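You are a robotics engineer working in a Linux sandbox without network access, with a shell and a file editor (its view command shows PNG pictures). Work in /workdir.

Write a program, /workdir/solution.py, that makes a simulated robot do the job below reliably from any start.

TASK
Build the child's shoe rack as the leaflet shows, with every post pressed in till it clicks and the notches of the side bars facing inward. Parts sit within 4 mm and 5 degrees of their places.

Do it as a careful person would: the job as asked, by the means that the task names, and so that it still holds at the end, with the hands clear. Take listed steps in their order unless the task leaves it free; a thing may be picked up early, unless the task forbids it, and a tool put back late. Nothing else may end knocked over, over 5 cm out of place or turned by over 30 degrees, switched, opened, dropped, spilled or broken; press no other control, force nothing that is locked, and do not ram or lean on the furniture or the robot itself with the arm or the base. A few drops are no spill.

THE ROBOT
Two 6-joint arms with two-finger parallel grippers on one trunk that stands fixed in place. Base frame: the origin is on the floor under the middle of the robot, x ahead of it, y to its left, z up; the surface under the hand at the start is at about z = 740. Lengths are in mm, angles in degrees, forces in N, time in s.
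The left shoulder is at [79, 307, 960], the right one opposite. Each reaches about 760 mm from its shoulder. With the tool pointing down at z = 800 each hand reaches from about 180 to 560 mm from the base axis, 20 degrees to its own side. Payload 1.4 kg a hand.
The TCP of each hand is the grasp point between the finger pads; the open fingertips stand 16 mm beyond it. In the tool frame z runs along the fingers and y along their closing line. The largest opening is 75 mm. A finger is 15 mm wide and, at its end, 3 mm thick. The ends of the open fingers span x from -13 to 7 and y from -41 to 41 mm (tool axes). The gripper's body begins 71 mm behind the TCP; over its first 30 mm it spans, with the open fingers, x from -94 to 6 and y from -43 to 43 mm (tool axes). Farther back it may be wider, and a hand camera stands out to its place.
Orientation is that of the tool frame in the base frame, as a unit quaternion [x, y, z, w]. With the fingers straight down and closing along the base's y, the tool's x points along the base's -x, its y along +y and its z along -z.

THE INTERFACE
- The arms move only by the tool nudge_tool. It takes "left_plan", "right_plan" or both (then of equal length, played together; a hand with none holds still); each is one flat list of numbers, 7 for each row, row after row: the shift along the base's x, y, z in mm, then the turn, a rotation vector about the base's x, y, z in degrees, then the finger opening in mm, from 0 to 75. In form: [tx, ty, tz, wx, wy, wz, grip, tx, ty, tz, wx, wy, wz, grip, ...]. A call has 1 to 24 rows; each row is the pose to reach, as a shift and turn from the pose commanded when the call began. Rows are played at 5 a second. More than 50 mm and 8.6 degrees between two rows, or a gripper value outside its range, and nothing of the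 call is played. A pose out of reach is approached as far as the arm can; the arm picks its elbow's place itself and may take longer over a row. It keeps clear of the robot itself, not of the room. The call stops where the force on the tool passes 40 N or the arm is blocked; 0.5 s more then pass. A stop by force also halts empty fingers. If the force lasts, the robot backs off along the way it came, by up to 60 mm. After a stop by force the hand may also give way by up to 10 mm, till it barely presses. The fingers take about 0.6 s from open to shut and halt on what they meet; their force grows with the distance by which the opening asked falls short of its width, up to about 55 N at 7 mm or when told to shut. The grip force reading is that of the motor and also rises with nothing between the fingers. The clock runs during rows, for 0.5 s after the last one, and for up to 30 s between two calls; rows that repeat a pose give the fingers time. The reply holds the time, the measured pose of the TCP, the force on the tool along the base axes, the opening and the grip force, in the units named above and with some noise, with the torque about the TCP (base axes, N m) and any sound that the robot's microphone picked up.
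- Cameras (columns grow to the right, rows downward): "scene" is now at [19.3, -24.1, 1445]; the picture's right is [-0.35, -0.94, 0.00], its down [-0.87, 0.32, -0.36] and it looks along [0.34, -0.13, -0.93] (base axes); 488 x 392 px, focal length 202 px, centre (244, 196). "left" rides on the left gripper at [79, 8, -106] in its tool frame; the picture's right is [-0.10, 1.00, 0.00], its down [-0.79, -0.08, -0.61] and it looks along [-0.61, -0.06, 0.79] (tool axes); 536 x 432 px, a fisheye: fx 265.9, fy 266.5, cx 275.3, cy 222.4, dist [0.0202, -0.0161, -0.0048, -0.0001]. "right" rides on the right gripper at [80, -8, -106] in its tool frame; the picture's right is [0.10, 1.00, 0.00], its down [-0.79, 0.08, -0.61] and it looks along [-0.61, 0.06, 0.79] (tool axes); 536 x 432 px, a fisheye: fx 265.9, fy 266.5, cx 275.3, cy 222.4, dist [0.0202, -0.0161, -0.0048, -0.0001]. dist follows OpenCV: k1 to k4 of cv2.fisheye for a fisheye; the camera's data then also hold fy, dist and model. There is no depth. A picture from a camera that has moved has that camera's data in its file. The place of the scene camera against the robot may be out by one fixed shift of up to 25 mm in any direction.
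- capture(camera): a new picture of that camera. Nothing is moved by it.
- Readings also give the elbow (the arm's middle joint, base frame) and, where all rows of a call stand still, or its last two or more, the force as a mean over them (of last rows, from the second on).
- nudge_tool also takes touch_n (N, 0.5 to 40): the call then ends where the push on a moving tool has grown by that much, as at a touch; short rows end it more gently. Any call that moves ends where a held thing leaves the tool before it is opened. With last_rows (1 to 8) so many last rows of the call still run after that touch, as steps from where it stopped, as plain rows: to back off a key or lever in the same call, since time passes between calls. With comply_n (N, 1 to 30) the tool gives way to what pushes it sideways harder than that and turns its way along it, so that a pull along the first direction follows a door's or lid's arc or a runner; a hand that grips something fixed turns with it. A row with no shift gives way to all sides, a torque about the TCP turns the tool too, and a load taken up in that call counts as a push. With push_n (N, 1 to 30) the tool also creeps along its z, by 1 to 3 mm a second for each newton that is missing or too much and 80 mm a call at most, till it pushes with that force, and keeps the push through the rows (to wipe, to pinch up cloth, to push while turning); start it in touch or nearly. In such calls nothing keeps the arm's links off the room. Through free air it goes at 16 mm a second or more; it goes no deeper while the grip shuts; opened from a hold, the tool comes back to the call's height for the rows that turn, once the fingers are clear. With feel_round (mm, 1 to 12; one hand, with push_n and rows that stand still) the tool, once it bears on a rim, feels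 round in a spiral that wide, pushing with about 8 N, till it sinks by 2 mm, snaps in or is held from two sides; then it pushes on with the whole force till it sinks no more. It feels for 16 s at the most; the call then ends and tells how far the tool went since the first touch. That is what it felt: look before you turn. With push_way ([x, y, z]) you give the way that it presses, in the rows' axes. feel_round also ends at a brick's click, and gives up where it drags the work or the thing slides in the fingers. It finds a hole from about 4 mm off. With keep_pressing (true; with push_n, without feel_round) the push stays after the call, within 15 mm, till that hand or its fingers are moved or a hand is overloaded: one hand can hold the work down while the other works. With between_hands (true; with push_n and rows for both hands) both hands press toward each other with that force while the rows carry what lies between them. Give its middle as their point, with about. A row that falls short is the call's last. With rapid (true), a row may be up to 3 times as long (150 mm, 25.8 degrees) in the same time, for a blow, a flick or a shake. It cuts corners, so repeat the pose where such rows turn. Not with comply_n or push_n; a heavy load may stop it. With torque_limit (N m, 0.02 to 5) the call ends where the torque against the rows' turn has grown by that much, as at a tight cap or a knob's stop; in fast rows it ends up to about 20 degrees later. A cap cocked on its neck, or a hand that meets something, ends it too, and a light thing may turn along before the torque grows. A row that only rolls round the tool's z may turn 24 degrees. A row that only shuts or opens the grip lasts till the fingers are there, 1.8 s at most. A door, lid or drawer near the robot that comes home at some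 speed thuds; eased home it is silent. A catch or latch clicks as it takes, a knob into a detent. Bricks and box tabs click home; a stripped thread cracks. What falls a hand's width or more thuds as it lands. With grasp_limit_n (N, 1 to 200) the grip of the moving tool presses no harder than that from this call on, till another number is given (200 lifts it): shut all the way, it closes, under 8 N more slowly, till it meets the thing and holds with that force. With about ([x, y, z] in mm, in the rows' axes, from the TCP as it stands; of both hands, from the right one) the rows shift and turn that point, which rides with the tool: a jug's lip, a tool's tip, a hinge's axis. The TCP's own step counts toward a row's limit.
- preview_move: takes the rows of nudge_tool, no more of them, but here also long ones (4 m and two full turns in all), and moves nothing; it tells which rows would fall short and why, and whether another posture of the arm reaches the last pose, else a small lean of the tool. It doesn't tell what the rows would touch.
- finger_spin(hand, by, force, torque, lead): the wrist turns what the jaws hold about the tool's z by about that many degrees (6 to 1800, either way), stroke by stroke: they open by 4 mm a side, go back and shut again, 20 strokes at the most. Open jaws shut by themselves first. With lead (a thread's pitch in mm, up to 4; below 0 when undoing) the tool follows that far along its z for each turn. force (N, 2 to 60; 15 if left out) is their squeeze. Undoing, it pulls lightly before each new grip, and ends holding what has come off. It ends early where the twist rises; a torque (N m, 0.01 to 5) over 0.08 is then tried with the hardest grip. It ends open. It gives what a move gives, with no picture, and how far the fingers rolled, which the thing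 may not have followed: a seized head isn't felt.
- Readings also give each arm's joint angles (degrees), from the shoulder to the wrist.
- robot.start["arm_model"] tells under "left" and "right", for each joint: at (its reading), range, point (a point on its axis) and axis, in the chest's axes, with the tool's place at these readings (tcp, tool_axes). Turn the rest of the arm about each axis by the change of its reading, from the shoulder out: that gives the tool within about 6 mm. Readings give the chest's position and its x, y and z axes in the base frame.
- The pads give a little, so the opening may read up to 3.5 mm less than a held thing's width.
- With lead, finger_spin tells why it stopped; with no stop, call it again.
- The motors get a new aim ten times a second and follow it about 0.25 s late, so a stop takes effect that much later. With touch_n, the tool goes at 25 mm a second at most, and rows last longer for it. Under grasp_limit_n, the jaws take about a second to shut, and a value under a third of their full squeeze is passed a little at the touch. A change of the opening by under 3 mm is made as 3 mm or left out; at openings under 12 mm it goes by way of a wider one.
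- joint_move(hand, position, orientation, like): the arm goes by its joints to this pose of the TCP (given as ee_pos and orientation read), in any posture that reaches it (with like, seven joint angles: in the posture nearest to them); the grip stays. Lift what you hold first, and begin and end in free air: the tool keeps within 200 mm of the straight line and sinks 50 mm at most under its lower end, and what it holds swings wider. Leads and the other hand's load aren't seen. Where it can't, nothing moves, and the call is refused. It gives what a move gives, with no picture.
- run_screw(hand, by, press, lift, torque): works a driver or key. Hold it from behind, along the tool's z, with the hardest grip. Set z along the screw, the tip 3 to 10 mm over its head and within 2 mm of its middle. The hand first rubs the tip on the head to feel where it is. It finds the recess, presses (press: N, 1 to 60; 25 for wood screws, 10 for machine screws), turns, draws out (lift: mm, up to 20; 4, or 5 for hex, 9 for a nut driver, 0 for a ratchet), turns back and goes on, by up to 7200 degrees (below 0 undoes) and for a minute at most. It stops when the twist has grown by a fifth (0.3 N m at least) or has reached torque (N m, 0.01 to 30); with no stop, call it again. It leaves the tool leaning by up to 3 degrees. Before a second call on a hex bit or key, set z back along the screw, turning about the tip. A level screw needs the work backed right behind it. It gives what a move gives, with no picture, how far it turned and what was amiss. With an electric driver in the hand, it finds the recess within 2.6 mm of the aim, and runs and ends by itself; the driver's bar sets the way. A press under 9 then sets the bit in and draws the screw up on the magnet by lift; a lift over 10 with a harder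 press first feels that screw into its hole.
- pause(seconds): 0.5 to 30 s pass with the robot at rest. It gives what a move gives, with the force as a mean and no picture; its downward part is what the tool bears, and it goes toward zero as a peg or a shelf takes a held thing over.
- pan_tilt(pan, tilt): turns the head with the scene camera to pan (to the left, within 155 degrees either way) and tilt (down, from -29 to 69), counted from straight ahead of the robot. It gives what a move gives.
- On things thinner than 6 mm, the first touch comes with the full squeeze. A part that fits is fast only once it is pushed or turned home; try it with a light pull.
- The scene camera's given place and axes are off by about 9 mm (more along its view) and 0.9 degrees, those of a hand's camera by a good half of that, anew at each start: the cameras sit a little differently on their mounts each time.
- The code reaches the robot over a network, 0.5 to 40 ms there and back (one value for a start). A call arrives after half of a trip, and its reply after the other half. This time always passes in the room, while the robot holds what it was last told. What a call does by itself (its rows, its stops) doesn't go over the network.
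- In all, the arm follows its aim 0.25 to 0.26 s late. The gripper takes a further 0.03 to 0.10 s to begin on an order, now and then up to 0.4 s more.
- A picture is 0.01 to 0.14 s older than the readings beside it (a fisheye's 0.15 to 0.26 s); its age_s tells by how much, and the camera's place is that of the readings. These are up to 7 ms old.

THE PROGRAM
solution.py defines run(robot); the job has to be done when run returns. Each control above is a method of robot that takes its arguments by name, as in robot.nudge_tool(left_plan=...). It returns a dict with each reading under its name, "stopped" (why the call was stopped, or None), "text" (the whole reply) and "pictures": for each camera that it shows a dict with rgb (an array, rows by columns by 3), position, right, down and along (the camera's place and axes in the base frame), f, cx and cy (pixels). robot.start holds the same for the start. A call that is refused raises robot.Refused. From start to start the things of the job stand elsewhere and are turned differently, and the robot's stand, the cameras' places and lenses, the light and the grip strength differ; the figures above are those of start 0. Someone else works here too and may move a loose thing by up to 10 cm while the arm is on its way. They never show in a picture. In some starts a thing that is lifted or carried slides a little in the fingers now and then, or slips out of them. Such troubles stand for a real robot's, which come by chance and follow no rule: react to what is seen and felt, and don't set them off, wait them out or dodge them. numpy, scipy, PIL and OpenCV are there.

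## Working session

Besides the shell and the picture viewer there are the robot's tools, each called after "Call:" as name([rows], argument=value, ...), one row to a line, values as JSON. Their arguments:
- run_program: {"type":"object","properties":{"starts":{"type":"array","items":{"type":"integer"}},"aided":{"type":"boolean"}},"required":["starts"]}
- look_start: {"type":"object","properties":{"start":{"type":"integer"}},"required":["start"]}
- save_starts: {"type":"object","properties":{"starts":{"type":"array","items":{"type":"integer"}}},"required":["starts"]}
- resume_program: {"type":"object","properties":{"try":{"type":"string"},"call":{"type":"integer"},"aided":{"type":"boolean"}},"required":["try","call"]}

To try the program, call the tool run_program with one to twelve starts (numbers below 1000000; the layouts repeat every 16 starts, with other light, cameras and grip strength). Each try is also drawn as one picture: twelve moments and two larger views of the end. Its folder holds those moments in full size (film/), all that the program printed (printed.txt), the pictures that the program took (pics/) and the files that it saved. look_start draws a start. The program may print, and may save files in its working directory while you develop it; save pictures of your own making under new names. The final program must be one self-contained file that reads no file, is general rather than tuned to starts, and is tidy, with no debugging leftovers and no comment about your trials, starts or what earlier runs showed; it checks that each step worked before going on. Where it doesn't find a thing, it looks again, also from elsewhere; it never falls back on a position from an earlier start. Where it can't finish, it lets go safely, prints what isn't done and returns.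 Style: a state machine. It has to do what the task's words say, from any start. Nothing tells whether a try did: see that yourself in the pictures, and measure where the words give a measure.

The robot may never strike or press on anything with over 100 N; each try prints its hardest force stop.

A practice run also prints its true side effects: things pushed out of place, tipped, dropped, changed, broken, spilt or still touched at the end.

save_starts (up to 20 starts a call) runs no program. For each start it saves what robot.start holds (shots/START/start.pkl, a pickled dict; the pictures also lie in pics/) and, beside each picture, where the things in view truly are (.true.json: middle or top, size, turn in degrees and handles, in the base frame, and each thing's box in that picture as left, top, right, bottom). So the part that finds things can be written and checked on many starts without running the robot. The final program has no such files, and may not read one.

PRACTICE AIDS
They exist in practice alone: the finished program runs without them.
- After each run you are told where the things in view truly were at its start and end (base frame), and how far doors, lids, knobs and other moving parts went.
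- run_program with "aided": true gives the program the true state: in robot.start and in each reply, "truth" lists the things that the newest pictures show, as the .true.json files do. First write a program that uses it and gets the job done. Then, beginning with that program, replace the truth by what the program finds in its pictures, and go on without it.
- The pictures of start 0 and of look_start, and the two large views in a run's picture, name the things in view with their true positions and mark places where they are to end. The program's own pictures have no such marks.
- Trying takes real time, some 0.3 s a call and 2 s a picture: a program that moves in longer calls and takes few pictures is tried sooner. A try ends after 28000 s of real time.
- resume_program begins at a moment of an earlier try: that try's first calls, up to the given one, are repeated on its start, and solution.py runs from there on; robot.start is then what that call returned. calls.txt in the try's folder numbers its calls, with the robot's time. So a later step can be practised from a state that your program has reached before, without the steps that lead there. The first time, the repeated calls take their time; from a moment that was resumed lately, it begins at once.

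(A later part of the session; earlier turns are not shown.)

```bash
cd /workdir; cat src/f_arm.py src/b_shapes.py
```

```text
# ---------------------------------------------------------------- driving an arm

class Arm:
    """One soft arm. Each joint stops short of its aim by a band of friction, and each call blurs the aim a little.

    A small Kalman filter keeps track of the aim's error (a twist), the bands' widths and their middles.
    """

    STIFFNESS = np.array([80, 80, 80, 10, 10, 10]) * 1000.0
    FRICTION = np.array([0.3, 0.45, 1.05, 1.3, 1.0, 0.75]) * DEG
    PLAY_TAKEN = np.array([0.15, 0.6, 0.5, 0.6, 0.5, 0.4]) * DEG
    LEAST_RUN = np.array([0.4, 0.8, 0.8, 1, 1, 1]) * DEG
    RUN_UP = 18.0

    def __init__(self, robot, hand, belief, arms):
        self.robot, self.hand, self.belief, self.arms = robot, hand, belief, arms
        self.kin = belief.kin[hand]
        self.friction, self.middle = self.FRICTION.copy(), np.zeros(6)
        self.P = np.diag(np.r_[np.zeros(6), 0.25 * self.FRICTION, 0.12 * self.FRICTION] ** 2)
        self.sides, self.opening, self.clicks, self.creeping = np.ones(6), WIDE, 0, False
        self.read(robot.start)
        self.restart()
        belief.moved(hand, self.q, np.zeros(6), self.width)

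    def read(self, reply):
        """Takes the joint angles, sharpened by the finer reading of the tool's pose."""
        q = np.array(reply[self.hand + "_joint angles"])[JOINTS] * DEG
        T = pose(Rotation.from_quat(reply[self.hand + "_orientation"]).as_matrix(), reply[self.hand + "_ee_pos"])
        weights = np.array([10, 10, 10, 1000, 1000, 1000.0])
        A = self.kin.jacobian(q, T[:3, 3]) * weights[:, None]
        miss = weights * between(self.kin.forward(q), T)
        self.q = q + np.linalg.solve(A.T @ A + np.eye(6) / (0.03 * DEG) ** 2, A.T @ miss)
        self.width = reply[self.hand + "_grip_width"]

    def take_clicks(self):
        clicks, self.clicks = self.clicks, 0
        return clicks

    def restart(self):
        """After a stop, and at the start, the arm aims at about where it is."""
        self.aim = self.q.copy()
        self.P[:6, :6] += spread(6, 1.5)

    # From the wanted readings to the aims.

    def band(self, q):
        return self.friction + np.eye(6)[1] * 0.085 * DEG * abs(self.kin.weight_torque(q)[1])

    def bend(self, q, point, force):
        """How far the joints give when the tool exerts a force at a point."""
        return force @ self.kin.jacobian(q, point)[:3] / self.STIFFNESS

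    def rest(self, q):
        """The aim that keeps the joints at q in the middle of their bands."""
        load = self.belief.held(self.hand)
        if not load:
            return q + self.middle
        return q + self.middle + self.bend(q, (self.kin.forward(q) @ load.pose)[:3, 3], load.kind.weight * UP)

    def aim_for(self, q, sides):
        return self.rest(q) + sides * self.band(q)

    def reading_for(self, q, sides):
        """The readings at which the joints truly stand at q."""
        if not np.isfinite(q).all():
            raise Trouble("a pose is out of reach")
        return q - self.belief.joint_error(self.hand, q, sides)

    def direction(self, start, end):
        """The side toward which each joint goes; one that hardly moves keeps its side."""
        return np.where(np.abs(end - start) > 0.12 * DEG, np.sign(end - start), self.sides)

    # Playing them.

    def play(self, aims, blur=None):
        """Moves through the aims. With blur, how exactly a joint ends at its band's edge, the filter learns from it."""
        began, aims = self.q, np.clip(aims, *(self.kin.limits + [0.5 * DEG, -0.5 * DEG]).T)
        rows = [row for start, end in zip([self.aim, *aims], aims) for row in self.steps(start, end)]
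        for i in range(0, len(rows), 24):
            self.send(rows[i:i + 24])
        if blur:
            self.learn(began, rows, blur)
        self.belief.moved(self.hand, self.q, self.lean(), self.width)

    def steps(self, start, end):
        """The fewest even steps from one aim to another that a row may take."""
        for count in itertools.count(int(np.abs(end - start).max() / DEG / 7) + 1):
            rows = np.linspace(start, end, count + 1)
            T = self.kin.forward(rows)
            turns = norm(logm(T[1:, :3, :3] @ np.swapaxes(T[:-1, :3, :3], 1, 2)))
            if norm(np.diff(T[:, :3, 3], axis=0)).max() < 40 and turns.max() < 7.5 * DEG:
                return rows[1:]

    def lean(self):
        return np.clip((self.aim - self.rest(self.q)) / self.PLAY_TAKEN, -1, 1)

    def send(self, rows):
        here = self.kin.forward(self.aim)
        plan = [np.r_[between(here, T) / [1, 1, 1, DEG, DEG, DEG], self.opening] for T in self.kin.forward(np.array(rows))]
        plan = {self.hand + "_plan": np.ravel(plan).tolist()}
        try:
            if np.abs(np.array(rows) - self.aim).max() > 15 * DEG and "short" in self.robot.preview_move(**plan)["text"]:
                raise NoWay("the robot would not follow the way")
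            reply = self.robot.nudge_tool(**plan)
        except self.robot.Refused as refusal:
            raise Trouble(f"a move was refused: {refusal}") from refusal
        self.aim, self.creeping = rows[-1], True
        self.P[:6, :6] += spread(0.35, 0.08)
        self.heed(reply)

    def wait(self):
        """An arm goes on creeping for a moment after a move, and a picture is older than its readings."""
        if any(arm.creeping for arm in self.arms.values()):
            self.heed(self.robot.pause(seconds=0.5))
        for arm in self.arms.values():
            arm.creeping = False

    def heed(self, reply):
        self.clicks += sum(len(re.findall("snap|click", line)) for line in reply["text"].splitlines() if "heard" in line)
        for arm in self.arms.values():
            arm.read(reply)
            if reply["stopped"] and arm is not self:
                arm.restart()
            self.belief.moved(arm.hand, arm.q, self.belief.lean[arm.hand], arm.width)
        if reply["stopped"] or "out of reach" in reply["text"]:
            self.restart()
            raise Trouble(reply["stopped"] or "a move fell short")

    def learn(self, q, rows, blur):
        """Compares how far the joints lag behind their aim with what was expected."""
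        band, offset, run = self.band(self.q), self.rest(self.q) - self.q, np.zeros(6)
        for aim in rows:
            step = np.clip(q, aim - offset - band, aim - offset + band) - q
            q, run = q + step, np.where(step * run < 0, 0, run) + step
        lag = self.aim - offset - self.q
        driven = (np.abs(run) > 0.25 * DEG) & ((self.aim - offset - q) * np.sign(run) > 0.9 * band)
        sides = np.where(driven, np.sign(run), np.sign(lag) * (np.abs(lag) > band))
        surprise = np.where(sides != 0, lag - sides * band, 0)
        T = self.kin.forward(self.q)
        J = self.kin.jacobian(self.q, T[:3, 3])
        J = np.linalg.inv(np.vstack([J[:3], T[:3, :3].T @ J[3:]]))
        if np.abs(surprise).max() > 1.5 * DEG:
            self.P[:6, :6] += spread(15, 4)
        H = np.hstack([-J, np.diag(sides), np.eye(6)])
        noise = J @ spread(0.45, 0.05) @ J.T + np.diag(np.where(sides != 0, blur * self.FRICTION, 10 * DEG) ** 2)
        gain = self.P @ H.T @ np.linalg.inv(H @ self.P @ H.T + noise)
        step = gain @ surprise
        self.P -= gain @ H @ self.P
        self.P[6:, 6:] += np.diag(np.tile(0.015 * self.FRICTION, 2) ** 2)
        self.aim = self.aim + J @ step[:6]
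        self.friction, self.middle = self.friction + step[6:12], self.middle + step[12:]

    # Kinds of move.

    def leg(self, start, goal):
        """Aims for a quick move from one true posture to another."""
        self.sides = self.direction(start, goal)
        first, last = (self.aim_for(self.reading_for(q, self.sides), self.sides) for q in (start, goal))
        return [first + 0.1 * (last - first), last, last]

    def legs(self, postures):
        postures = [self.belief.angles(self.hand), *postures]
        return [aim for start, goal in zip(postures, postures[1:]) for aim in self.leg(start, goal)]

    def travel(self, postures):
        aims = self.legs(postures)
        self.play(aims + aims[-1:], 0.3)

    def settle(self, T, way, vias=()):
        """Comes to rest exactly at T: each joint makes its last run from a known side, as for going on along the way."""
        goal, before = self.kin.inverse(np.array([T, shifted(T, -self.RUN_UP * way)]))
        sides = self.direction(before, goal)
        lead = sides * np.maximum(np.abs(np.nan_to_num(goal - before)), self.LEAST_RUN)
        end = self.reading_for(goal, sides)
        aims = self.legs([*vias, goal - lead])[:-2]
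        aims += [self.aim_for(end - lead, self.sides)] * 2
        self.sides = sides
        self.play(aims + [self.aim_for(end - k * lead, sides) for k in (2 / 3, 1 / 3, 0, 0, 0)], 0.08)

    def glide(self, T, way, length, step=8.0, blur=None):
        """Goes in a straight line along the way, for the given length, to T."""
        left = np.linspace(length, 0, int(length / step) + 2)
        postures = self.kin.inverse(np.array([shifted(T, -d * way) for d in left]))
        sides = self.sides = self.direction(postures[0], postures[-1])
        aims = []
        for q in postures[1:]:
            q = self.reading_for(q, sides)
            aims.append(np.where((q - self.q) * sides > 0.03 * DEG, self.aim_for(q, sides), self.aim_for(self.q, 0.6 * sides)))
        self.play(aims + aims[-1:], blur)

    def withdraw(self, way, length):
        """Backs off in a straight line, as far as the arm reaches; once more if it has stayed well short."""
        start, lengths = self.belief.tool(self.hand), np.linspace(0, length, 7)
        reached = self.kin.margin(self.kin.inverse(np.array([shifted(start, d * way) for d in lengths])), 9) > 0
        length = lengths[np.cumprod(reached).sum() - 1] * reached[0]
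        for _ in range(2):
            left = length - between(start, self.belief.tool(self.hand))[:3] @ way
            if left > 10:
                self.glide(shifted(start, length * way), way, left, 12, 0.3)

    def shove(self, T):
        """Makes for T, and leans on whatever holds the hand back."""
        first, last, _ = self.legs([self.kin.inverse(T)])
        self.play([*np.linspace(first, last, 4), last])

    def press(self, q, point, force):
        """Pushes straight down at a point, from the readings q at which the push is nil."""
        bend, band = self.bend(q, point, -force * UP), self.band(q)
        aim = q + self.middle + bend + np.clip(2 * bend / band, -1, 1) * band
        self.play([self.aim + k * (aim - self.aim) for k in (0.25, 0.5, 0.75, 1, 1, 1)])

    def relax(self, q):
        aim = q + self.middle
        self.play([self.aim + k * (aim - self.aim) for k in (1 / 3, 2 / 3, 1, 1)])

    def grip(self, opening):
        self.opening = opening
        self.play([self.aim] * 2)
        if self.width < opening - 6:
            self.play([self.aim] * 4)
# ---------------------------------------------------------------- shapes

RING = np.array([[np.cos(a), np.sin(a), 0] for a in np.arange(24) * np.pi / 12])


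def spaced(a, b, step):
    """Points spread evenly between a and b, the ends left out."""
    a, b = np.asarray(a, float), np.asarray(b, float)
    n = max(1, int(norm(b - a) / step))
    return a + (np.arange(n)[:, None] + 0.5) / n * (b - a)


def cast_balls(balls, eye, rays):
    """How far each ray goes till it meets each ball (x, y, z, r)."""
    offset = balls[:, :3] - eye
    along = rays @ offset.T
    square = along ** 2 - np.sum(offset ** 2, 1) + balls[:, 3] ** 2
    depth = np.sqrt(np.maximum(square, 0))
    return np.where((square > 0) & (along + depth > 0), along - depth, np.inf)


class Shape:
    """Boxes (x0, x1, y0, y1, z0, z1), tubes (x, y, z0, z1, r), domes (x, y, z, r, height), dark holes (x, y, z, r)."""

    def __init__(self, boxes=(), tubes=(), domes=(), holes=(), step=5.0):
        self.boxes = np.array(boxes, float).reshape(-1, 3, 2)
        self.tubes = np.array(tubes, float).reshape(-1, 5)
        self.domes = np.array(domes, float).reshape(-1, 5)
        self.holes = np.array(holes, float).reshape(-1, 4)
        self.step = step
        lines = []
        for box, axis, i, j in itertools.product(self.boxes, range(3), range(2), range(2)):
            ends = box.T.copy()
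            ends[:, axis - 1], ends[:, axis - 2] = box[axis - 1, i], box[axis - 2, j]
            lines.append((spaced(*ends, step), np.eye(3)[axis]))
        for x, y, z0, z1, r in self.tubes:
            lines += [(RING * r + [x, y, z], np.cross(UP, RING)) for z in (z0, z1)]
        self.lines = lines
        self.points = np.vstack([p for p, _ in lines] + [[[x, y, z + h]] for x, y, z, _, h in self.domes])
        self.low, self.high = self.points.min(0), self.points.max(0)
        self.ball = np.r_[self.low + self.high, norm(self.high - self.low)] / 2
        self.corners = np.array(list(itertools.product(*zip(self.low, self.high))))

    def outline(self, eye, focal):
        """Points of the silhouette seen from the eye, with the direction that leads out of it."""
        lines = list(self.lines)
        for x, y, z0, z1, r in self.tubes:
            toward = np.r_[eye[:2] - [x, y], 0]
            spread = np.arccos(min(r / (norm(toward) + 1e-9), 1))
            for side in (-spread, spread):
                foot = r * unit(turned(UP, side, toward)) + [x, y, 0]
                lines.append((spaced(foot + z0 * UP, foot + z1 * UP, 3), UP))
        for x, y, z, r, height in self.domes:
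            size = np.array([r, r, height])
            toward = (eye - [x, y, z]) / size
            ring = apply(aligned(UP, unit(toward)), RING)
            rim = toward / (toward @ toward) + np.sqrt(max(1 - 1 / (toward @ toward), 0)) * ring
            lines.append((rim * size + [x, y, z], np.cross(toward, ring) * size))
        points = np.vstack([p for p, _ in lines])
        rays = points - eye
        out = unit(np.cross(np.vstack([np.broadcast_to(d, p.shape) for p, d in lines]), rays))
        a, b = (self.cast(eye, unit(rays + k * out)) for k in (-0.05, 0.05))
        edge = (np.isinf(a) ^ np.isinf(b)) & (np.abs(np.minimum(a, b) - norm(rays)) < 5)
        points, rays, out = points[edge], rays[edge], np.where(np.isinf(a)[:, None], -out, out)[edge]
        pixel = out * norm(rays)[:, None] / focal
        clear = np.isinf(self.cast(eye, unit(rays + 2.5 * pixel))) & np.isfinite(self.cast(eye, unit(rays - 2 * pixel)))
        return points[clear], out[clear]

    def cast(self, eye, rays):
        """How far each ray goes till it meets the shape; inf if it never does."""
        rays = np.where(np.abs(rays) < 1e-9, 1e-9, rays)
        ends = (self.boxes - eye[:, None]) / rays[:, None, :, None]
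        enter, leave = np.minimum(ends[..., 0], ends[..., 1]).max(2), np.maximum(ends[..., 0], ends[..., 1]).min(2)
        hits = [np.where((enter < leave) & (enter > 0), enter, np.inf)]
        offset = eye[:2] - self.tubes[:, :2]
        a, b = np.sum(rays[:, :2] ** 2, 1)[:, None], rays[:, :2] @ offset.T
        root = np.sqrt(np.maximum(b * b - a * (np.sum(offset ** 2, 1) - self.tubes[:, 4] ** 2), 0))
        z0, z1 = ((self.tubes[:, i] - eye[2]) / rays[:, 2:] for i in (2, 3))
        enter, leave = np.maximum((-b - root) / a, np.minimum(z0, z1)), np.minimum((root - b) / a, np.maximum(z0, z1))
        hits.append(np.where((enter < leave) & (enter > 0), enter, np.inf))
        for x, y, z, r, height in self.domes:
            squash = np.array([1, 1, r / height])
            ball = np.array([[x, y, z * squash[2], r]])
            hits.append(cast_balls(ball, eye * squash, unit(rays * squash)) / norm(rays * squash)[:, None])
        return np.hstack(hits).min(1)

    def shows_hole(self, eye, rays):
        found = np.zeros(len(rays), bool)
        for x, y, z, r in self.holes:
            found |= norm(eye[:2] + rays[:, :2] * (z - eye[2]) / (rays[:, 2:] + 1e-9) - [x, y]) < r
        return found

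    def distance(self, points):
        beyond = np.abs(points[:, None] - self.boxes.mean(2)) - (self.boxes[..., 1] - self.boxes[..., 0]) / 2
        tubes = self.tubes.copy()
        tubes[:, 3] = self.high[2]
        around = np.stack([norm(points[:, None, :2] - tubes[:, :2]) - tubes[:, 4],
                           np.maximum(tubes[:, 2] - points[:, 2:], points[:, 2:] - tubes[:, 3])], -1)
        return np.hstack([norm(np.maximum(d, 0)) + np.minimum(d.max(2), 0) for d in (beyond, around)]).min(1)


class Rod(Shape):
    """A rod along z. Its outline is made of its two sides and of the near rims of its ends."""

    def __init__(self, radius, length):
        super().__init__(tubes=[(0, 0, -length / 2, length / 2, radius)])
        self.radius, self.half = radius, length / 2

    def outline(self, eye, focal):
        toward = unit(eye * [1, 1, 0])
        side = np.cross(UP, toward)
        axis = spaced((3 - self.half) * UP, (self.half - 3) * UP, self.half / 24)
        points, out = [axis + self.radius * side, axis - self.radius * side], [0 * axis + side, 0 * axis - side]
        for end in (-UP, UP):
            across = np.linspace(-0.55, 0.55, 6)[:, None]
            facing = across * side + np.sqrt(1 - across ** 2) * toward
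            points.append(self.radius * facing + self.half * end)
            square = unit(np.cross(np.cross(UP, facing), points[-1] - eye))
            out.append(square * np.sign(square @ end)[:, None])
        return np.vstack(points), np.vstack(out)


# ---------------------------------------------------------------- the parts, as the leaflet's kit has them

SOCKET_X, SOCKET_Y, NOTCH_PITCH = 155.0, 72.0, 40.5
SOCKETS = [(x, y) for x in (-SOCKET_X, SOCKET_X) for y in (-SOCKET_Y, SOCKET_Y)]
POST_MIDDLE, STOREY, BAR_FOOT, RAIL_MIDDLE = 67.0, 122.0, 108.0, 134.0
GROOVES = np.arange(-100, 101, 40)
BEVEL = 1.3
LEAFLET_LEAN, LEAFLET_HEIGHT = 65.0, 260.0


class Kind:
    """A kind of thing: its shape and colour, its long axis, and the ways in which it can lie on the table.

    Its footprint is made of rectangles (x, y, half length, half breadth); its solid is a plainer shape to keep clear of.
    """

    def __init__(self, name, shape, colour, axis, rests, width=0.0, weight=0.0, footprint=None, solid=None):
        self.name, self.shape, self.colour, self.rests = name, shape, colour, rests
        self.width, self.weight = width, weight
        self.axis = np.eye(3)["xyz".index(axis)]
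        self.round = isinstance(shape, Rod)
        size = shape.high - shape.low
        self.length, self.breadth = size @ self.axis, np.median(size)
        self.ends = shape.ball[:3] + np.outer([-0.5, 0.5], self.axis * (self.length - self.breadth))
        self.balls = np.array([np.r_[p, self.breadth / 2] for p in np.linspace(*self.ends, int(self.length / 16))])
        self.solid = solid or shape
        self.footprint = np.array(footprint or [(0, 0, self.length / 2, self.breadth / 2)])


def bar_shape(capped):
    """A side bar along y; its notches open upward and toward +x."""
    cuts = [-61] + [y + d for y in (-NOTCH_PITCH, 0, NOTCH_PITCH) for d in (-7.25, 7.25)] + [61]
    boxes = [(-9.2, 9.2, -61, 61, 8.4, 19), (-9.2, -6, -61, 61, 19, 33.7)]
    boxes += [(-6, 9.2, y0, y1, 19, 33.7) for y0, y1 in zip(cuts[::2], cuts[1::2])]
    ends = (-SOCKET_Y, SOCKET_Y)
    if capped:
        return Shape(boxes, [(0, y, 0, 31.5, 12.5) for y in ends], [(0, y, 30, 12.9, 8.4) for y in ends], step=3)
    return Shape(boxes, [(0, y, 0, 40, 12.5) for y in ends], holes=[(0, y, 40, 11) for y in ends], step=3)


def shelf_shape():
    boxes = [(x - 9, x + 9, -62.5, 62.5, 4.5, 19.5) for x in (-SOCKET_X, SOCKET_X)]
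    boxes += [(-150, 150, y - 11.5, y + 11.5, 11.5, 17.5) for y in np.arange(-1.5, 2) * 32.1]
    return Shape(boxes, [(x, y, 7, 26, 13) for x, y in SOCKETS], holes=[(x, y, 26, 11) for x, y in SOCKETS], step=7)


def holder_shape():
    boxes = [(x - 10, x + 10, -120, 120, 0, 12) for x in (-110, 110)] + [(-100, 100, -10, 10, 0, 4)]
    boxes += [(x - 10, x + 10, y - 2.5, y + 2.5, 12, 20) for x in (-110, 110) for y in np.r_[GROOVES - 9, GROOVES + 9]]
    return Shape(boxes, step=7)


def bar_rests(height):
    lying = [at(0, 0, 12.5) @ turn("z", -90) @ turn("y", roll) @ at(0, 0, -height / 2) for roll in (90, -90)]
    return [turn("z", -90)] + lying


SHELF = Kind("shelf", shelf_shape(), "teal", "x", [np.eye(4)])
BLOCK = Kind("post block", Shape([(-46.3, 46.3, -100, 100, 0, 30)], step=6), "wood", "y", [turn("z", -90)])
HOLDER = Kind("rail holder", holder_shape(), "wood", "x", [np.eye(4)],
              footprint=[(-110, 0, 10, 120), (110, 0, 10, 120), (0, 0, 100, 10)],
              solid=Shape([(-120, -100, -120, 120, 0, 20), (100, 120, -120, 120, 0, 20), (-100, 100, -10, 10, 0, 4)]))
POST = Kind("post", Rod(8, 118), "black", "z", [at(0, 0, 8) @ turn("y", 90)], 16, 0.25)
RAIL = Kind("rail", Rod(6, 320), "silver", "z", [at(0, 0, 6) @ turn("y", 90)], 12, 0.6)
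MIDDLE_BAR = Kind("middle bar", bar_shape(False), "teal", "y", bar_rests(40), 18.4, 0.4)
TOP_BAR = Kind("top bar", bar_shape(True), "orange", "y", bar_rests(38), 18.4, 0.4)
BARS = (MIDDLE_BAR, TOP_BAR)
KIT = [SHELF, BLOCK, HOLDER] + [POST] * 8 + [MIDDLE_BAR] * 2 + [TOP_BAR] * 2 + [RAIL] * 6
SEATED = spread(0.3, 0.3)
STORES = {BLOCK: (POST, [at(x, y, POST_MIDDLE) for x in (-25, 25) for y in (-75, -25, 25, 75)], spread([0.4, 0.4, 0.3], 0.6)),
          HOLDER: (RAIL, [at(0, y, 18) @ turn("y", 90) for y in GROOVES], spread([0.2, 0.5, 0.5], 0.1))}


# ---------------------------------------------------------------- the robot's own shape

MOUNTS = {"left": pose(expm(np.radians([-28.44, -31.35, 91.78])), [78.85, 7.82, -105.57]),
          "right": pose(expm(np.radians([-30.6, -27.74, 81.11])), [79.26, -7.82, -106.42])}
FINGER = np.array([  # z, thickness, bevel of the inner face, x of the back edge
    [-71, 10, 3, -50], [-45, 22, 2.9, -50], [-42, 20.24, 2.78, -47.77], [-32, 16.14, 2.15, -40.6],
    [-20, 11.09, 1.43, -32.88], [-9, 6.84, 0.8, -26.06], [-2, 5.71, 0.31, -21.54], [6, 4.24, 0.05, -15.89],
    [13, 3.13, 0.11, -9.23], [16, 2.79, 0, -6.4]])
FINGER_FRONT = 5.7
WIDE = 75.0


def finger_at(z):
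    return [np.interp(z, FINGER[:, 0], FINGER[:, i]) for i in (1, 2, 3)]


def finger_edges():
    """The three edges of each wide open finger that its camera sees."""
    z = np.r_[15.5, 15, 14, np.arange(13, -42, -1.5)]
    thickness, bevel, back = finger_at(z)
    front = FINGER_FRONT + 0 * z
    return np.array([np.c_[x, side * (WIDE / 2 + y), z] for side in (-1, 1)
                     for x, y in ((front, thickness), (front, bevel), (back, 0 * z))])


@functools.lru_cache(maxsize=None)
def hand_balls(opening):
    """Balls (x, y, z, r) in tool axes that fill the hand, and the room that each is to be given."""
    balls = []
    for side, z in itertools.product((-1, 1), (14.4, 7, -2, -11, -21, -33, -46, -61)):
        thickness, _, back = finger_at(z)
        r = thickness / 2 + 0.2
        balls += [(x, side * (opening + thickness) / 2, z, r, max(0, -z / 12))
                  for x in np.linspace(back + r, FINGER_FRONT - r, 3)]
    balls += [(x, y, -86, 17, 8) for x in (-79, -56, -32, -9) for y in (-28, 0, 28)]
    balls += [(-44, 0, z, 36, 12) for z in (-125, -160, -195)]
    balls += [(15, 0, -112, 12, 8), (40, 0, -120, 12, 8), (65, 0, -126, 12, 8), (86, 0, -115, 21, 8)]
    return np.array(balls)[:, :4], np.array(balls)[:, 4]


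def moved_balls(T, balls):
    centres = apply(T, balls[:, :3])
    return np.concatenate([centres, np.broadcast_to(balls[:, 3:], centres.shape[:-1] + (1,))], -1)


def ball_gaps(a, b):
    """The least gap between two sets of balls."""
    squares = np.sum(a[..., None, :3] ** 2, -1) + np.sum(b[..., None, :, :3] ** 2, -1)
    squares = squares - 2 * a[..., :3] @ np.swapaxes(b[..., :3], -1, -2)
    return (np.sqrt(np.maximum(squares, 0)) - a[..., 3:] - b[..., None, :, 3]).min((-2, -1))


LINK_BALLS, UPPER_ARM = 14, 7


def arm_balls(kin, q, opening):
    """The balls of the hand and then, from the wrist to the foot, those of the links; with their room."""
    points, axes = kin.joint_lines(q)
    shoulder, elbow, wrist, yaw = (points[..., i, :] for i in (1, 2, 3, 4))
    centres = [yaw, yaw - 35 * axes[..., 4, :]] + [wrist + k * (elbow - wrist) for k in (0, 0.2, 0.4, 0.6, 0.8)]
    centres += [elbow + k * (shoulder - elbow) for k in (0, 0.2, 0.4, 0.6, 0.8, 1)] + [shoulder - 40 * UP]
    radii = np.array([42, 38, 44, 40, 45, 50, 55, 55, 45, 42, 42, 42, 50, 50.0])
    links = np.concatenate([np.stack(centres, -2), np.broadcast_to(radii[:, None], q.shape[:-1] + (LINK_BALLS, 1))], -1)
    balls, room = hand_balls(round(opening))
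    return np.concatenate([moved_balls(kin.forward(q), balls), links], -2), np.r_[room, [15] * LINK_BALLS]
```

```bash
cd /workdir; cat src/c_belief.py src/e_room.py
```

```text
# ---------------------------------------------------------------- what is believed about the arms and the things

class Thing:
    """One thing of the kit. Its pose is None while it is not found, and counts from the tool while it is held."""

    def __init__(self, kind, slot):
        self.kind, self.slot = kind, slot
        self.pose = self.hand = self.base = None
        self.built = False
        self.side = 0.0
        self.seen = self.misses = 0


class Belief:
    """A Kalman filter over the errors of both arms' joints, the cameras' mounts and the poses of the things.

    A joint truly stands at its reading plus an offset, its play, its sag under the arm's weight and a slow drift.
    """

    PLAY = np.array([0.22, 0.16, 0.1, 0.08, 0.12, 0.1]) * DEG
    SAG = np.array([0, 0.1, 0.1, 0.5, 0.5, 0]) * DEG
    USUAL_TORQUE = np.array([0, 7, 5.5, 0.5, 0, 0])
    DRIFT = np.array([0.12, 0.12, 0.15, 0.15, 0.15, 0.15]) * DEG

    def __init__(self, start):
        self.kin = {hand: Kinematics(start, hand) for hand in HANDS}
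        self.joints = {"left": slice(0, 24), "right": slice(24, 48)}
        self.lenses = {"left": slice(48, 54), "right": slice(54, 60), "scene": slice(60, 66)}
        self.things = [Thing(kind, slice(66 + 6 * i, 72 + 6 * i)) for i, kind in enumerate(KIT)]
        self.shelf = self.things[0]
        self.size = self.things[-1].slot.stop
        self.P = np.zeros((self.size, self.size))
        self.errors = {hand: np.r_[np.zeros(6), self.PLAY, self.SAG, np.zeros(6)] for hand in HANDS}
        self.mounts = dict(MOUNTS, scene=np.eye(4))
        self.q, self.lean, self.opening = {}, {}, {}
        for hand in HANDS:
            deviations = np.r_[np.full(6, 1.8 * DEG), np.full(6, 0.06 * DEG), 0.7 * self.SAG, self.DRIFT]
            self.P[self.joints[hand], self.joints[hand]] = np.diag(deviations ** 2)
            self.P[self.lenses[hand], self.lenses[hand]] = spread([2.5, 2.5, 7], 0.35)

    def of(self, *kinds):
        return [t for t in self.things if t.kind in kinds]

    def known(self):
        return [t for t in self.things if t.pose is not None]

    def held(self, hand):
        return next((t for t in self.things if t.hand == hand), None)

    def group(self, thing):
        """The thing and all that stands in it."""
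        return [thing] + [t for t in self.known() if t.base is thing]

    # The arms.

    def moved(self, hand, q, lean, opening):
        """Takes new joint readings, and the side (-1 to 1) toward which each joint was last driven."""
        if hand in self.q:
            keep = np.exp(-norm(q - self.q[hand]) / (60 * DEG))
            drift = np.arange(self.size)[self.joints[hand]][18:]
            self.errors[hand][18:] *= keep
            self.P[drift] *= keep
            self.P[:, drift] *= keep
            self.P[drift, drift] += (1.02 - keep ** 2) * self.DRIFT ** 2 + (0.04 * DEG * (lean - self.lean[hand])) ** 2
        self.q[hand], self.lean[hand], self.opening[hand] = q, lean, opening

    def jolt(self, hand):
        """The arm is bent by a touch, or springs back from one."""
        drift = np.arange(self.size)[self.joints[hand]][18:]
        self.P[drift, drift] += self.DRIFT ** 2

    def distrust(self, hand):
        offsets = np.arange(self.size)[self.joints[hand]][:6]
        self.P[offsets, offsets] += (0.8 * DEG) ** 2

    def head_at(self, T):
        slot = self.lenses["scene"]
        self.mounts["scene"], self.P[slot], self.P[:, slot] = T, 0, 0
        self.P[slot, slot] = spread(16, 0.7)

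    def error_terms(self, hand, q, lean):
        sag = self.kin[hand].weight_torque(q) - self.USUAL_TORQUE
        return np.hstack([np.eye(6), np.diag(-lean), np.diag(sag), np.eye(6)])

    def joint_error(self, hand, q, lean):
        return self.error_terms(hand, q, lean) @ self.errors[hand]

    def angles(self, hand):
        return self.q[hand] + self.joint_error(hand, self.q[hand], self.lean[hand])

    def tool(self, hand):
        return self.kin[hand].forward(self.angles(hand))

    def arm(self, hand):
        return arm_balls(self.kin[hand], self.angles(hand), self.opening[hand])[0]

    # Poses, and how they move (as twists in the base frame) with the filter's state.

    def camera(self, name):
        return self.tool(name) @ self.mounts[name] if name in HANDS else self.mounts[name]

    def where(self, thing):
        return self.tool(thing.hand) @ thing.pose if thing.hand else thing.pose

    def hand_moves(self, hand):
        moves = np.zeros((6, self.size))
        if hand in HANDS:
            terms = self.error_terms(hand, self.q[hand], self.lean[hand])
            moves[:, self.joints[hand]] = self.kin[hand].jacobian(self.angles(hand), np.zeros(3)) @ terms
        return moves

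    def camera_moves(self, name):
        moves = self.hand_moves(name)
        moves[:, self.lenses[name]] = adjoint(self.camera(name))
        return moves

    def thing_moves(self, thing):
        moves = self.hand_moves(thing.hand)
        moves[:, thing.slot] = adjoint(self.where(thing))
        return moves

    def doubt(self, thing, moves):
        """Covariance of the thing's pose, in its own axes, against something that moves as given."""
        A = adjoint(inv(self.where(thing))) @ (self.thing_moves(thing) - moves)
        return A @ self.P @ A.T

    # Measurements.

    def observe(self, residual, information, slope):
        """Weighs in a cost r' H r / 2 + slope' r; residual() gives the twist r and its derivative by the state."""
        total = np.zeros(self.size)
        for _ in range(3):
            r, A = residual()
            PA = self.P @ A.T
            gain = PA @ np.linalg.inv(np.eye(6) + information @ A @ PA)
            step = -gain @ (information @ (r - A @ total) + slope) - total
            total += step
            for hand in HANDS:
                self.errors[hand] += step[self.joints[hand]]
            for name, slot in self.lenses.items():
                self.mounts[name] = self.mounts[name] @ twist(step[slot])
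            for thing in self.known():
                thing.pose = thing.pose @ twist(step[thing.slot])
            if np.abs(A @ step)[:3].max() < 1.5 and np.abs(A @ step)[3:].max() < 0.5 * DEG:
                break
        self.P -= gain @ information @ PA.T
        self.P = (self.P + self.P.T) / 2

    def observe_thing(self, name, thing, fit):
        def residual():
            T = self.where(thing)
            moves = self.thing_moves(thing) - self.camera_moves(name)
            return local(self.camera(name) @ fit.pose, T), adjoint(inv(T)) @ moves
        self.observe(residual, fit.information, fit.slope)

    def observe_mount(self, hand, mount, information, slope):
        self.observe(lambda: (local(mount, self.mounts[hand]), np.eye(self.size)[self.lenses[hand]]), information, slope)

    # Things that are moved.

    def derive(self, thing, A, noise):
        """From now on the thing's error is A times the state, plus noise."""
        rows = A @ self.P
        self.P[thing.slot], self.P[:, thing.slot] = rows, rows.T
        self.P[thing.slot, thing.slot] = rows @ A.T + noise

    def put(self, thing, T, noise, base=None):
        """Sets a thing, with all that stands in it, down at T: by itself or fixed to a base."""
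        riders = [(rider, inv(thing.pose) @ rider.pose) for rider in self.group(thing)[1:]]
        thing.pose, thing.hand, thing.base, thing.misses = T, None, base, 0
        moves = self.thing_moves(base) if base else np.zeros((6, self.size))
        self.derive(thing, adjoint(inv(T)) @ moves, noise)
        for rider, seat in riders:
            self.put(rider, T @ seat, SEATED, thing)

    def loosen(self, thing, frame, covariance):
        """The thing, with all that stands in it, may have moved by a twist in the axes of the frame."""
        A = np.zeros((self.size, 6))
        for member in self.group(thing):
            A[member.slot] = adjoint(inv(self.where(member)) @ frame)
        self.P += A @ covariance @ A.T

    def hand_to(self, thing, hand):
        """The thing stays where it is, and rides with the hand (or, for None, with nothing) from now on."""
        T = self.where(thing)
        self.derive(thing, adjoint(inv(T)) @ (self.thing_moves(thing) - self.hand_moves(hand)), 0)
        thing.pose, thing.hand, thing.base = inv(self.tool(hand)) @ T if hand else T, hand, None

    def clamp(self, thing):
        """The jaws have centred the held thing and laid it against their faces."""
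        R, y = thing.pose[:3, :3], np.array([0, 1.0, 0])
        if thing.kind.round:
            T = aligned(R[:, 2], unit(R[:, 2] * [1, 0, 1])) @ thing.pose
        else:
            face = R[:, 0] if abs(R[1, 0]) > abs(R[1, 2]) else R[:, 2]
            T = aligned(face, np.sign(face[1]) * y) @ thing.pose
        thing.pose = shifted(T, -y * apply(T, thing.kind.shape.ball[:3])[1])
        A = adjoint(thing.pose)
        free = np.linalg.solve(A, np.diag([1, 0, 1, 0, 1, 0]) @ A)
        noise = carried(spread([1, 0.25, 1], [0.3, 1.5, 0.3]), np.eye(4), thing.pose)
        self.derive(thing, free @ np.eye(self.size)[thing.slot], noise)

    def turn_round(self, thing):
        """A bar's notches are on its other side."""
        thing.pose = thing.pose @ turn("z", 180)
        self.derive(thing, adjoint(turn("z", 180)) @ np.eye(self.size)[thing.slot], 0)

    def lose(self, thing):
        thing.pose = thing.hand = thing.base = None
        thing.built, thing.side, thing.misses = False, 0.0, 0
# ---------------------------------------------------------------- keeping clear

class Room:
    """What the arms must keep clear of, and ways round it."""

    FAR, ENOUGH = 45.0, 18.0

    def __init__(self, belief):
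        self.belief = belief
        self.window, self.leaflet_end = 560.0, 0.0
        self.low = self.high = None
        self.filled, self.gone = (), ()
        self.random = np.random.default_rng(1)

    @contextlib.contextmanager
    def foreseen(self, filled, gone):
        """For a while, some seats count as filled and the loose things of some kinds as gone."""
        self.filled, self.gone = filled, gone
        try:
            yield
        finally:
            self.filled, self.gone = (), ()

    def obstacles(self, ignore):
        things = [t for t in self.belief.known() if not (t in ignore or t.hand or t.kind in self.gone and not t.built)]
        return [(t.kind, t.pose) for t in things] + [(s.kind, self.belief.shelf.pose @ s.pose) for s in self.filled]

    def take_stock(self):
        """Only the part of the table on which the kit lies is taken to be free of other things."""
        points = np.vstack([apply(t.pose, t.kind.shape.points)[:, :2] for t in self.belief.known() if not t.hand]
                           + ([] if self.low is None else [[self.low, self.high]]))
        self.low, self.high = points.min(0), points.max(0)

    @staticmethod
    def trunk(P):
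        """Distance from the robot's mast and from the plate that bears its arms."""
        beyond = np.stack([P[..., 0] - 160, P[..., 2] - 860], -1)
        return np.minimum(norm(np.maximum(beyond, 0)) + np.minimum(beyond.max(-1), 0), norm(P[..., :2]) - 70)

    def walls(self, P):
        """Distance from the table, the window, the leaflet and the robot's trunk."""
        x, y, height = P[..., 0], P[..., 1], P[..., 2] - TABLE
        leaflet = np.maximum(self.window - LEAFLET_LEAN * (1 - height / LEAFLET_HEIGHT) - x, y - self.leaflet_end)
        return np.min([height, self.window - x, leaflet, self.trunk(P)], 0)

    def unknown(self, P):
        """Distance from where other things may stand about."""
        y, height = P[..., 1], P[..., 2] - TABLE
        if self.low is None:
            return height - 135
        beyond = np.maximum(y - self.high[1], self.low[1] - y)
        return np.minimum(np.maximum(28 - beyond, height - 70), np.maximum(150 - beyond, height - 215))

    def distance(self, balls, ignore=()):
        """Distance of each ball from the room and from the things that no hand holds, up to FAR."""
        flat = balls.reshape(-1, 4)
        centres, radii = flat[:, :3], flat[:, 3]
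        unknown = self.unknown(centres) - radii
        gaps = np.minimum(self.walls(centres), np.maximum(unknown, 3 + 0.06 * unknown) + radii)
        low = np.flatnonzero(centres[:, 2] - radii < TABLE + 270 + self.FAR)
        lows, highs = (centres[low] + k * (radii[low, None] + self.FAR) for k in (-1, 1))
        for kind, T in self.obstacles(ignore):
            corners = apply(T, kind.shape.corners)
            near = low[np.all((highs > corners.min(0)) & (lows < corners.max(0)), 1)]
            if len(near):
                gaps[near] = np.minimum(gaps[near], kind.solid.distance(apply(inv(T), centres[near])))
        return np.minimum(gaps - radii, self.FAR).reshape(balls.shape[:-1])

    def body(self, hand, q, opening, load=None):
        """The balls of an arm and of its load, each grown by the room that it is to be given."""
        kin = self.belief.kin[hand]
        balls, room = arm_balls(kin, q, opening)
        balls[..., 3] += room
        if load:
            balls = np.concatenate([moved_balls(kin.forward(q) @ load.pose, load.kind.balls), balls], -2)
        return balls

    def own_gap(self, balls):
        """How far the hand of an arm's body is from the trunk and from that arm's shoulder."""
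        hand = balls[..., :-LINK_BALLS, :]
        return np.minimum(ball_gaps(hand, balls[..., -3:, :]) + 20, np.min(self.trunk(hand[..., :3]) - hand[..., 3], -1))

    def clearance(self, hand, q, opening, load=None, ignore=(), alone=False):
        """The least distance of the arm from anything, for an array of postures."""
        balls = self.body(hand, q, opening, load)
        gaps = self.distance(balls[..., :-UPPER_ARM, :], ignore).min(-1)
        gaps = np.minimum(gaps, self.own_gap(balls))
        if not alone:
            belief, other = self.belief, OTHER[hand]
            load = belief.held(other)
            others = self.body(other, belief.angles(other), belief.opening[other], None if load in ignore else load)
            gaps = np.minimum(gaps, ball_gaps(balls, others))
        return gaps

    def stops(self, kin, ends, count):
        """Postures that a way between two ends may pass: above and about the ends, and high up between them."""
        random, T = self.random, kin.forward(ends)
        back = unit((kin.points[0] - T[:, :3, 3]) * [1, 1, 0])
        rise, pull = random.uniform([10, -0.2], [240, 0.7], (count, 2, 2)).T
        aside = random.normal(0, 1, (count, 2, 3)) * [1, 1, 0] * random.uniform(0, 90, (count, 2, 1))
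        raised = kin.inverse(shifted(np.array([T] * count), rise.T[..., None] * (UP + pull.T[..., None] * back) + aside))
        turned_about = raised + random.normal(0, 1, raised.shape) * random.uniform(0, 25 * DEG, (count, 2, 1))
        hubs = ends[0] + random.uniform(-0.2, 1.2, (2 * count, 6)) * (ends[1] - ends[0]) + random.normal(0, 12 * DEG, (2 * count, 6))
        hubs[:count, 1:3] = random.uniform([-15, 55], [30, 110], (count, 2)) * DEG
        lines = kin.inverse(np.array([shifted(T, d * (UP + k * back)) for d in range(40, 300, 40) for k in (0, 0.5)]))
        stops = np.vstack([lines.reshape(-1, 6), raised.reshape(-1, 6), turned_about.reshape(-1, 6), hubs])
        stops = stops[kin.margin(stops) > 4]
        _, y, z = kin.forward(stops)[:, :3, 3].T
        return stops[(np.abs(y) < 560) & (z < 1330)]

    def route(self, hand, goal, opening):
        """Postures that lead from where the arm is to the goal, clear of everything; None if there are none.

        The shortest way over a net of stops is tested leg by leg, and each leg that is not free is struck out.
        """
        kin, load = self.belief.kin[hand], self.belief.held(hand)
        ends = np.array([self.belief.angles(hand), goal])
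        tight = self.clearance(hand, ends, opening, load)

        def apart(a, b):
            return norm((a[:, None] - b) * [1.5, 1.5, 1, 0.7, 0.7, 0.6]) / DEG + 1e-3

        def free(q, allowance):
            needed = np.minimum((tight + 0.7 * apart(q, ends)).min(1) - 3, self.ENOUGH - allowance)
            return self.clearance(hand, q, opening, load) > needed

        for count, longest, allowance in ((12, 500, 0), (50, 110, 0), (100, 80, 8), (150, 80, 14)):
            stops = self.stops(kin, ends, count)
            stops = np.vstack([ends, stops[free(stops, allowance)]])
            lengths = apart(stops, stops)
            costs, tested = np.where(lengths < longest, lengths + 15, 0), set()
            while len(tested) < 100 + 6 * count:
                before, way = dijkstra(costs, indices=1, return_predecessors=True)[1], [0]
                while way[-1] > 1 or len(way) == 1:
                    way.append(before[way[-1]])
                if way[-1] != 1:
                    break
                for i, j in set(zip(way, way[1:])) - tested:
                    tested |= {(i, j), (j, i)}
                    if not free(np.linspace(stops[i], stops[j], int(lengths[i, j] / 1.8) + 2), allowance).all():
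                        costs[i, j] = costs[j, i] = 0
                        break
                else:
                    return list(stops[way[1:-1]])
        return None
```

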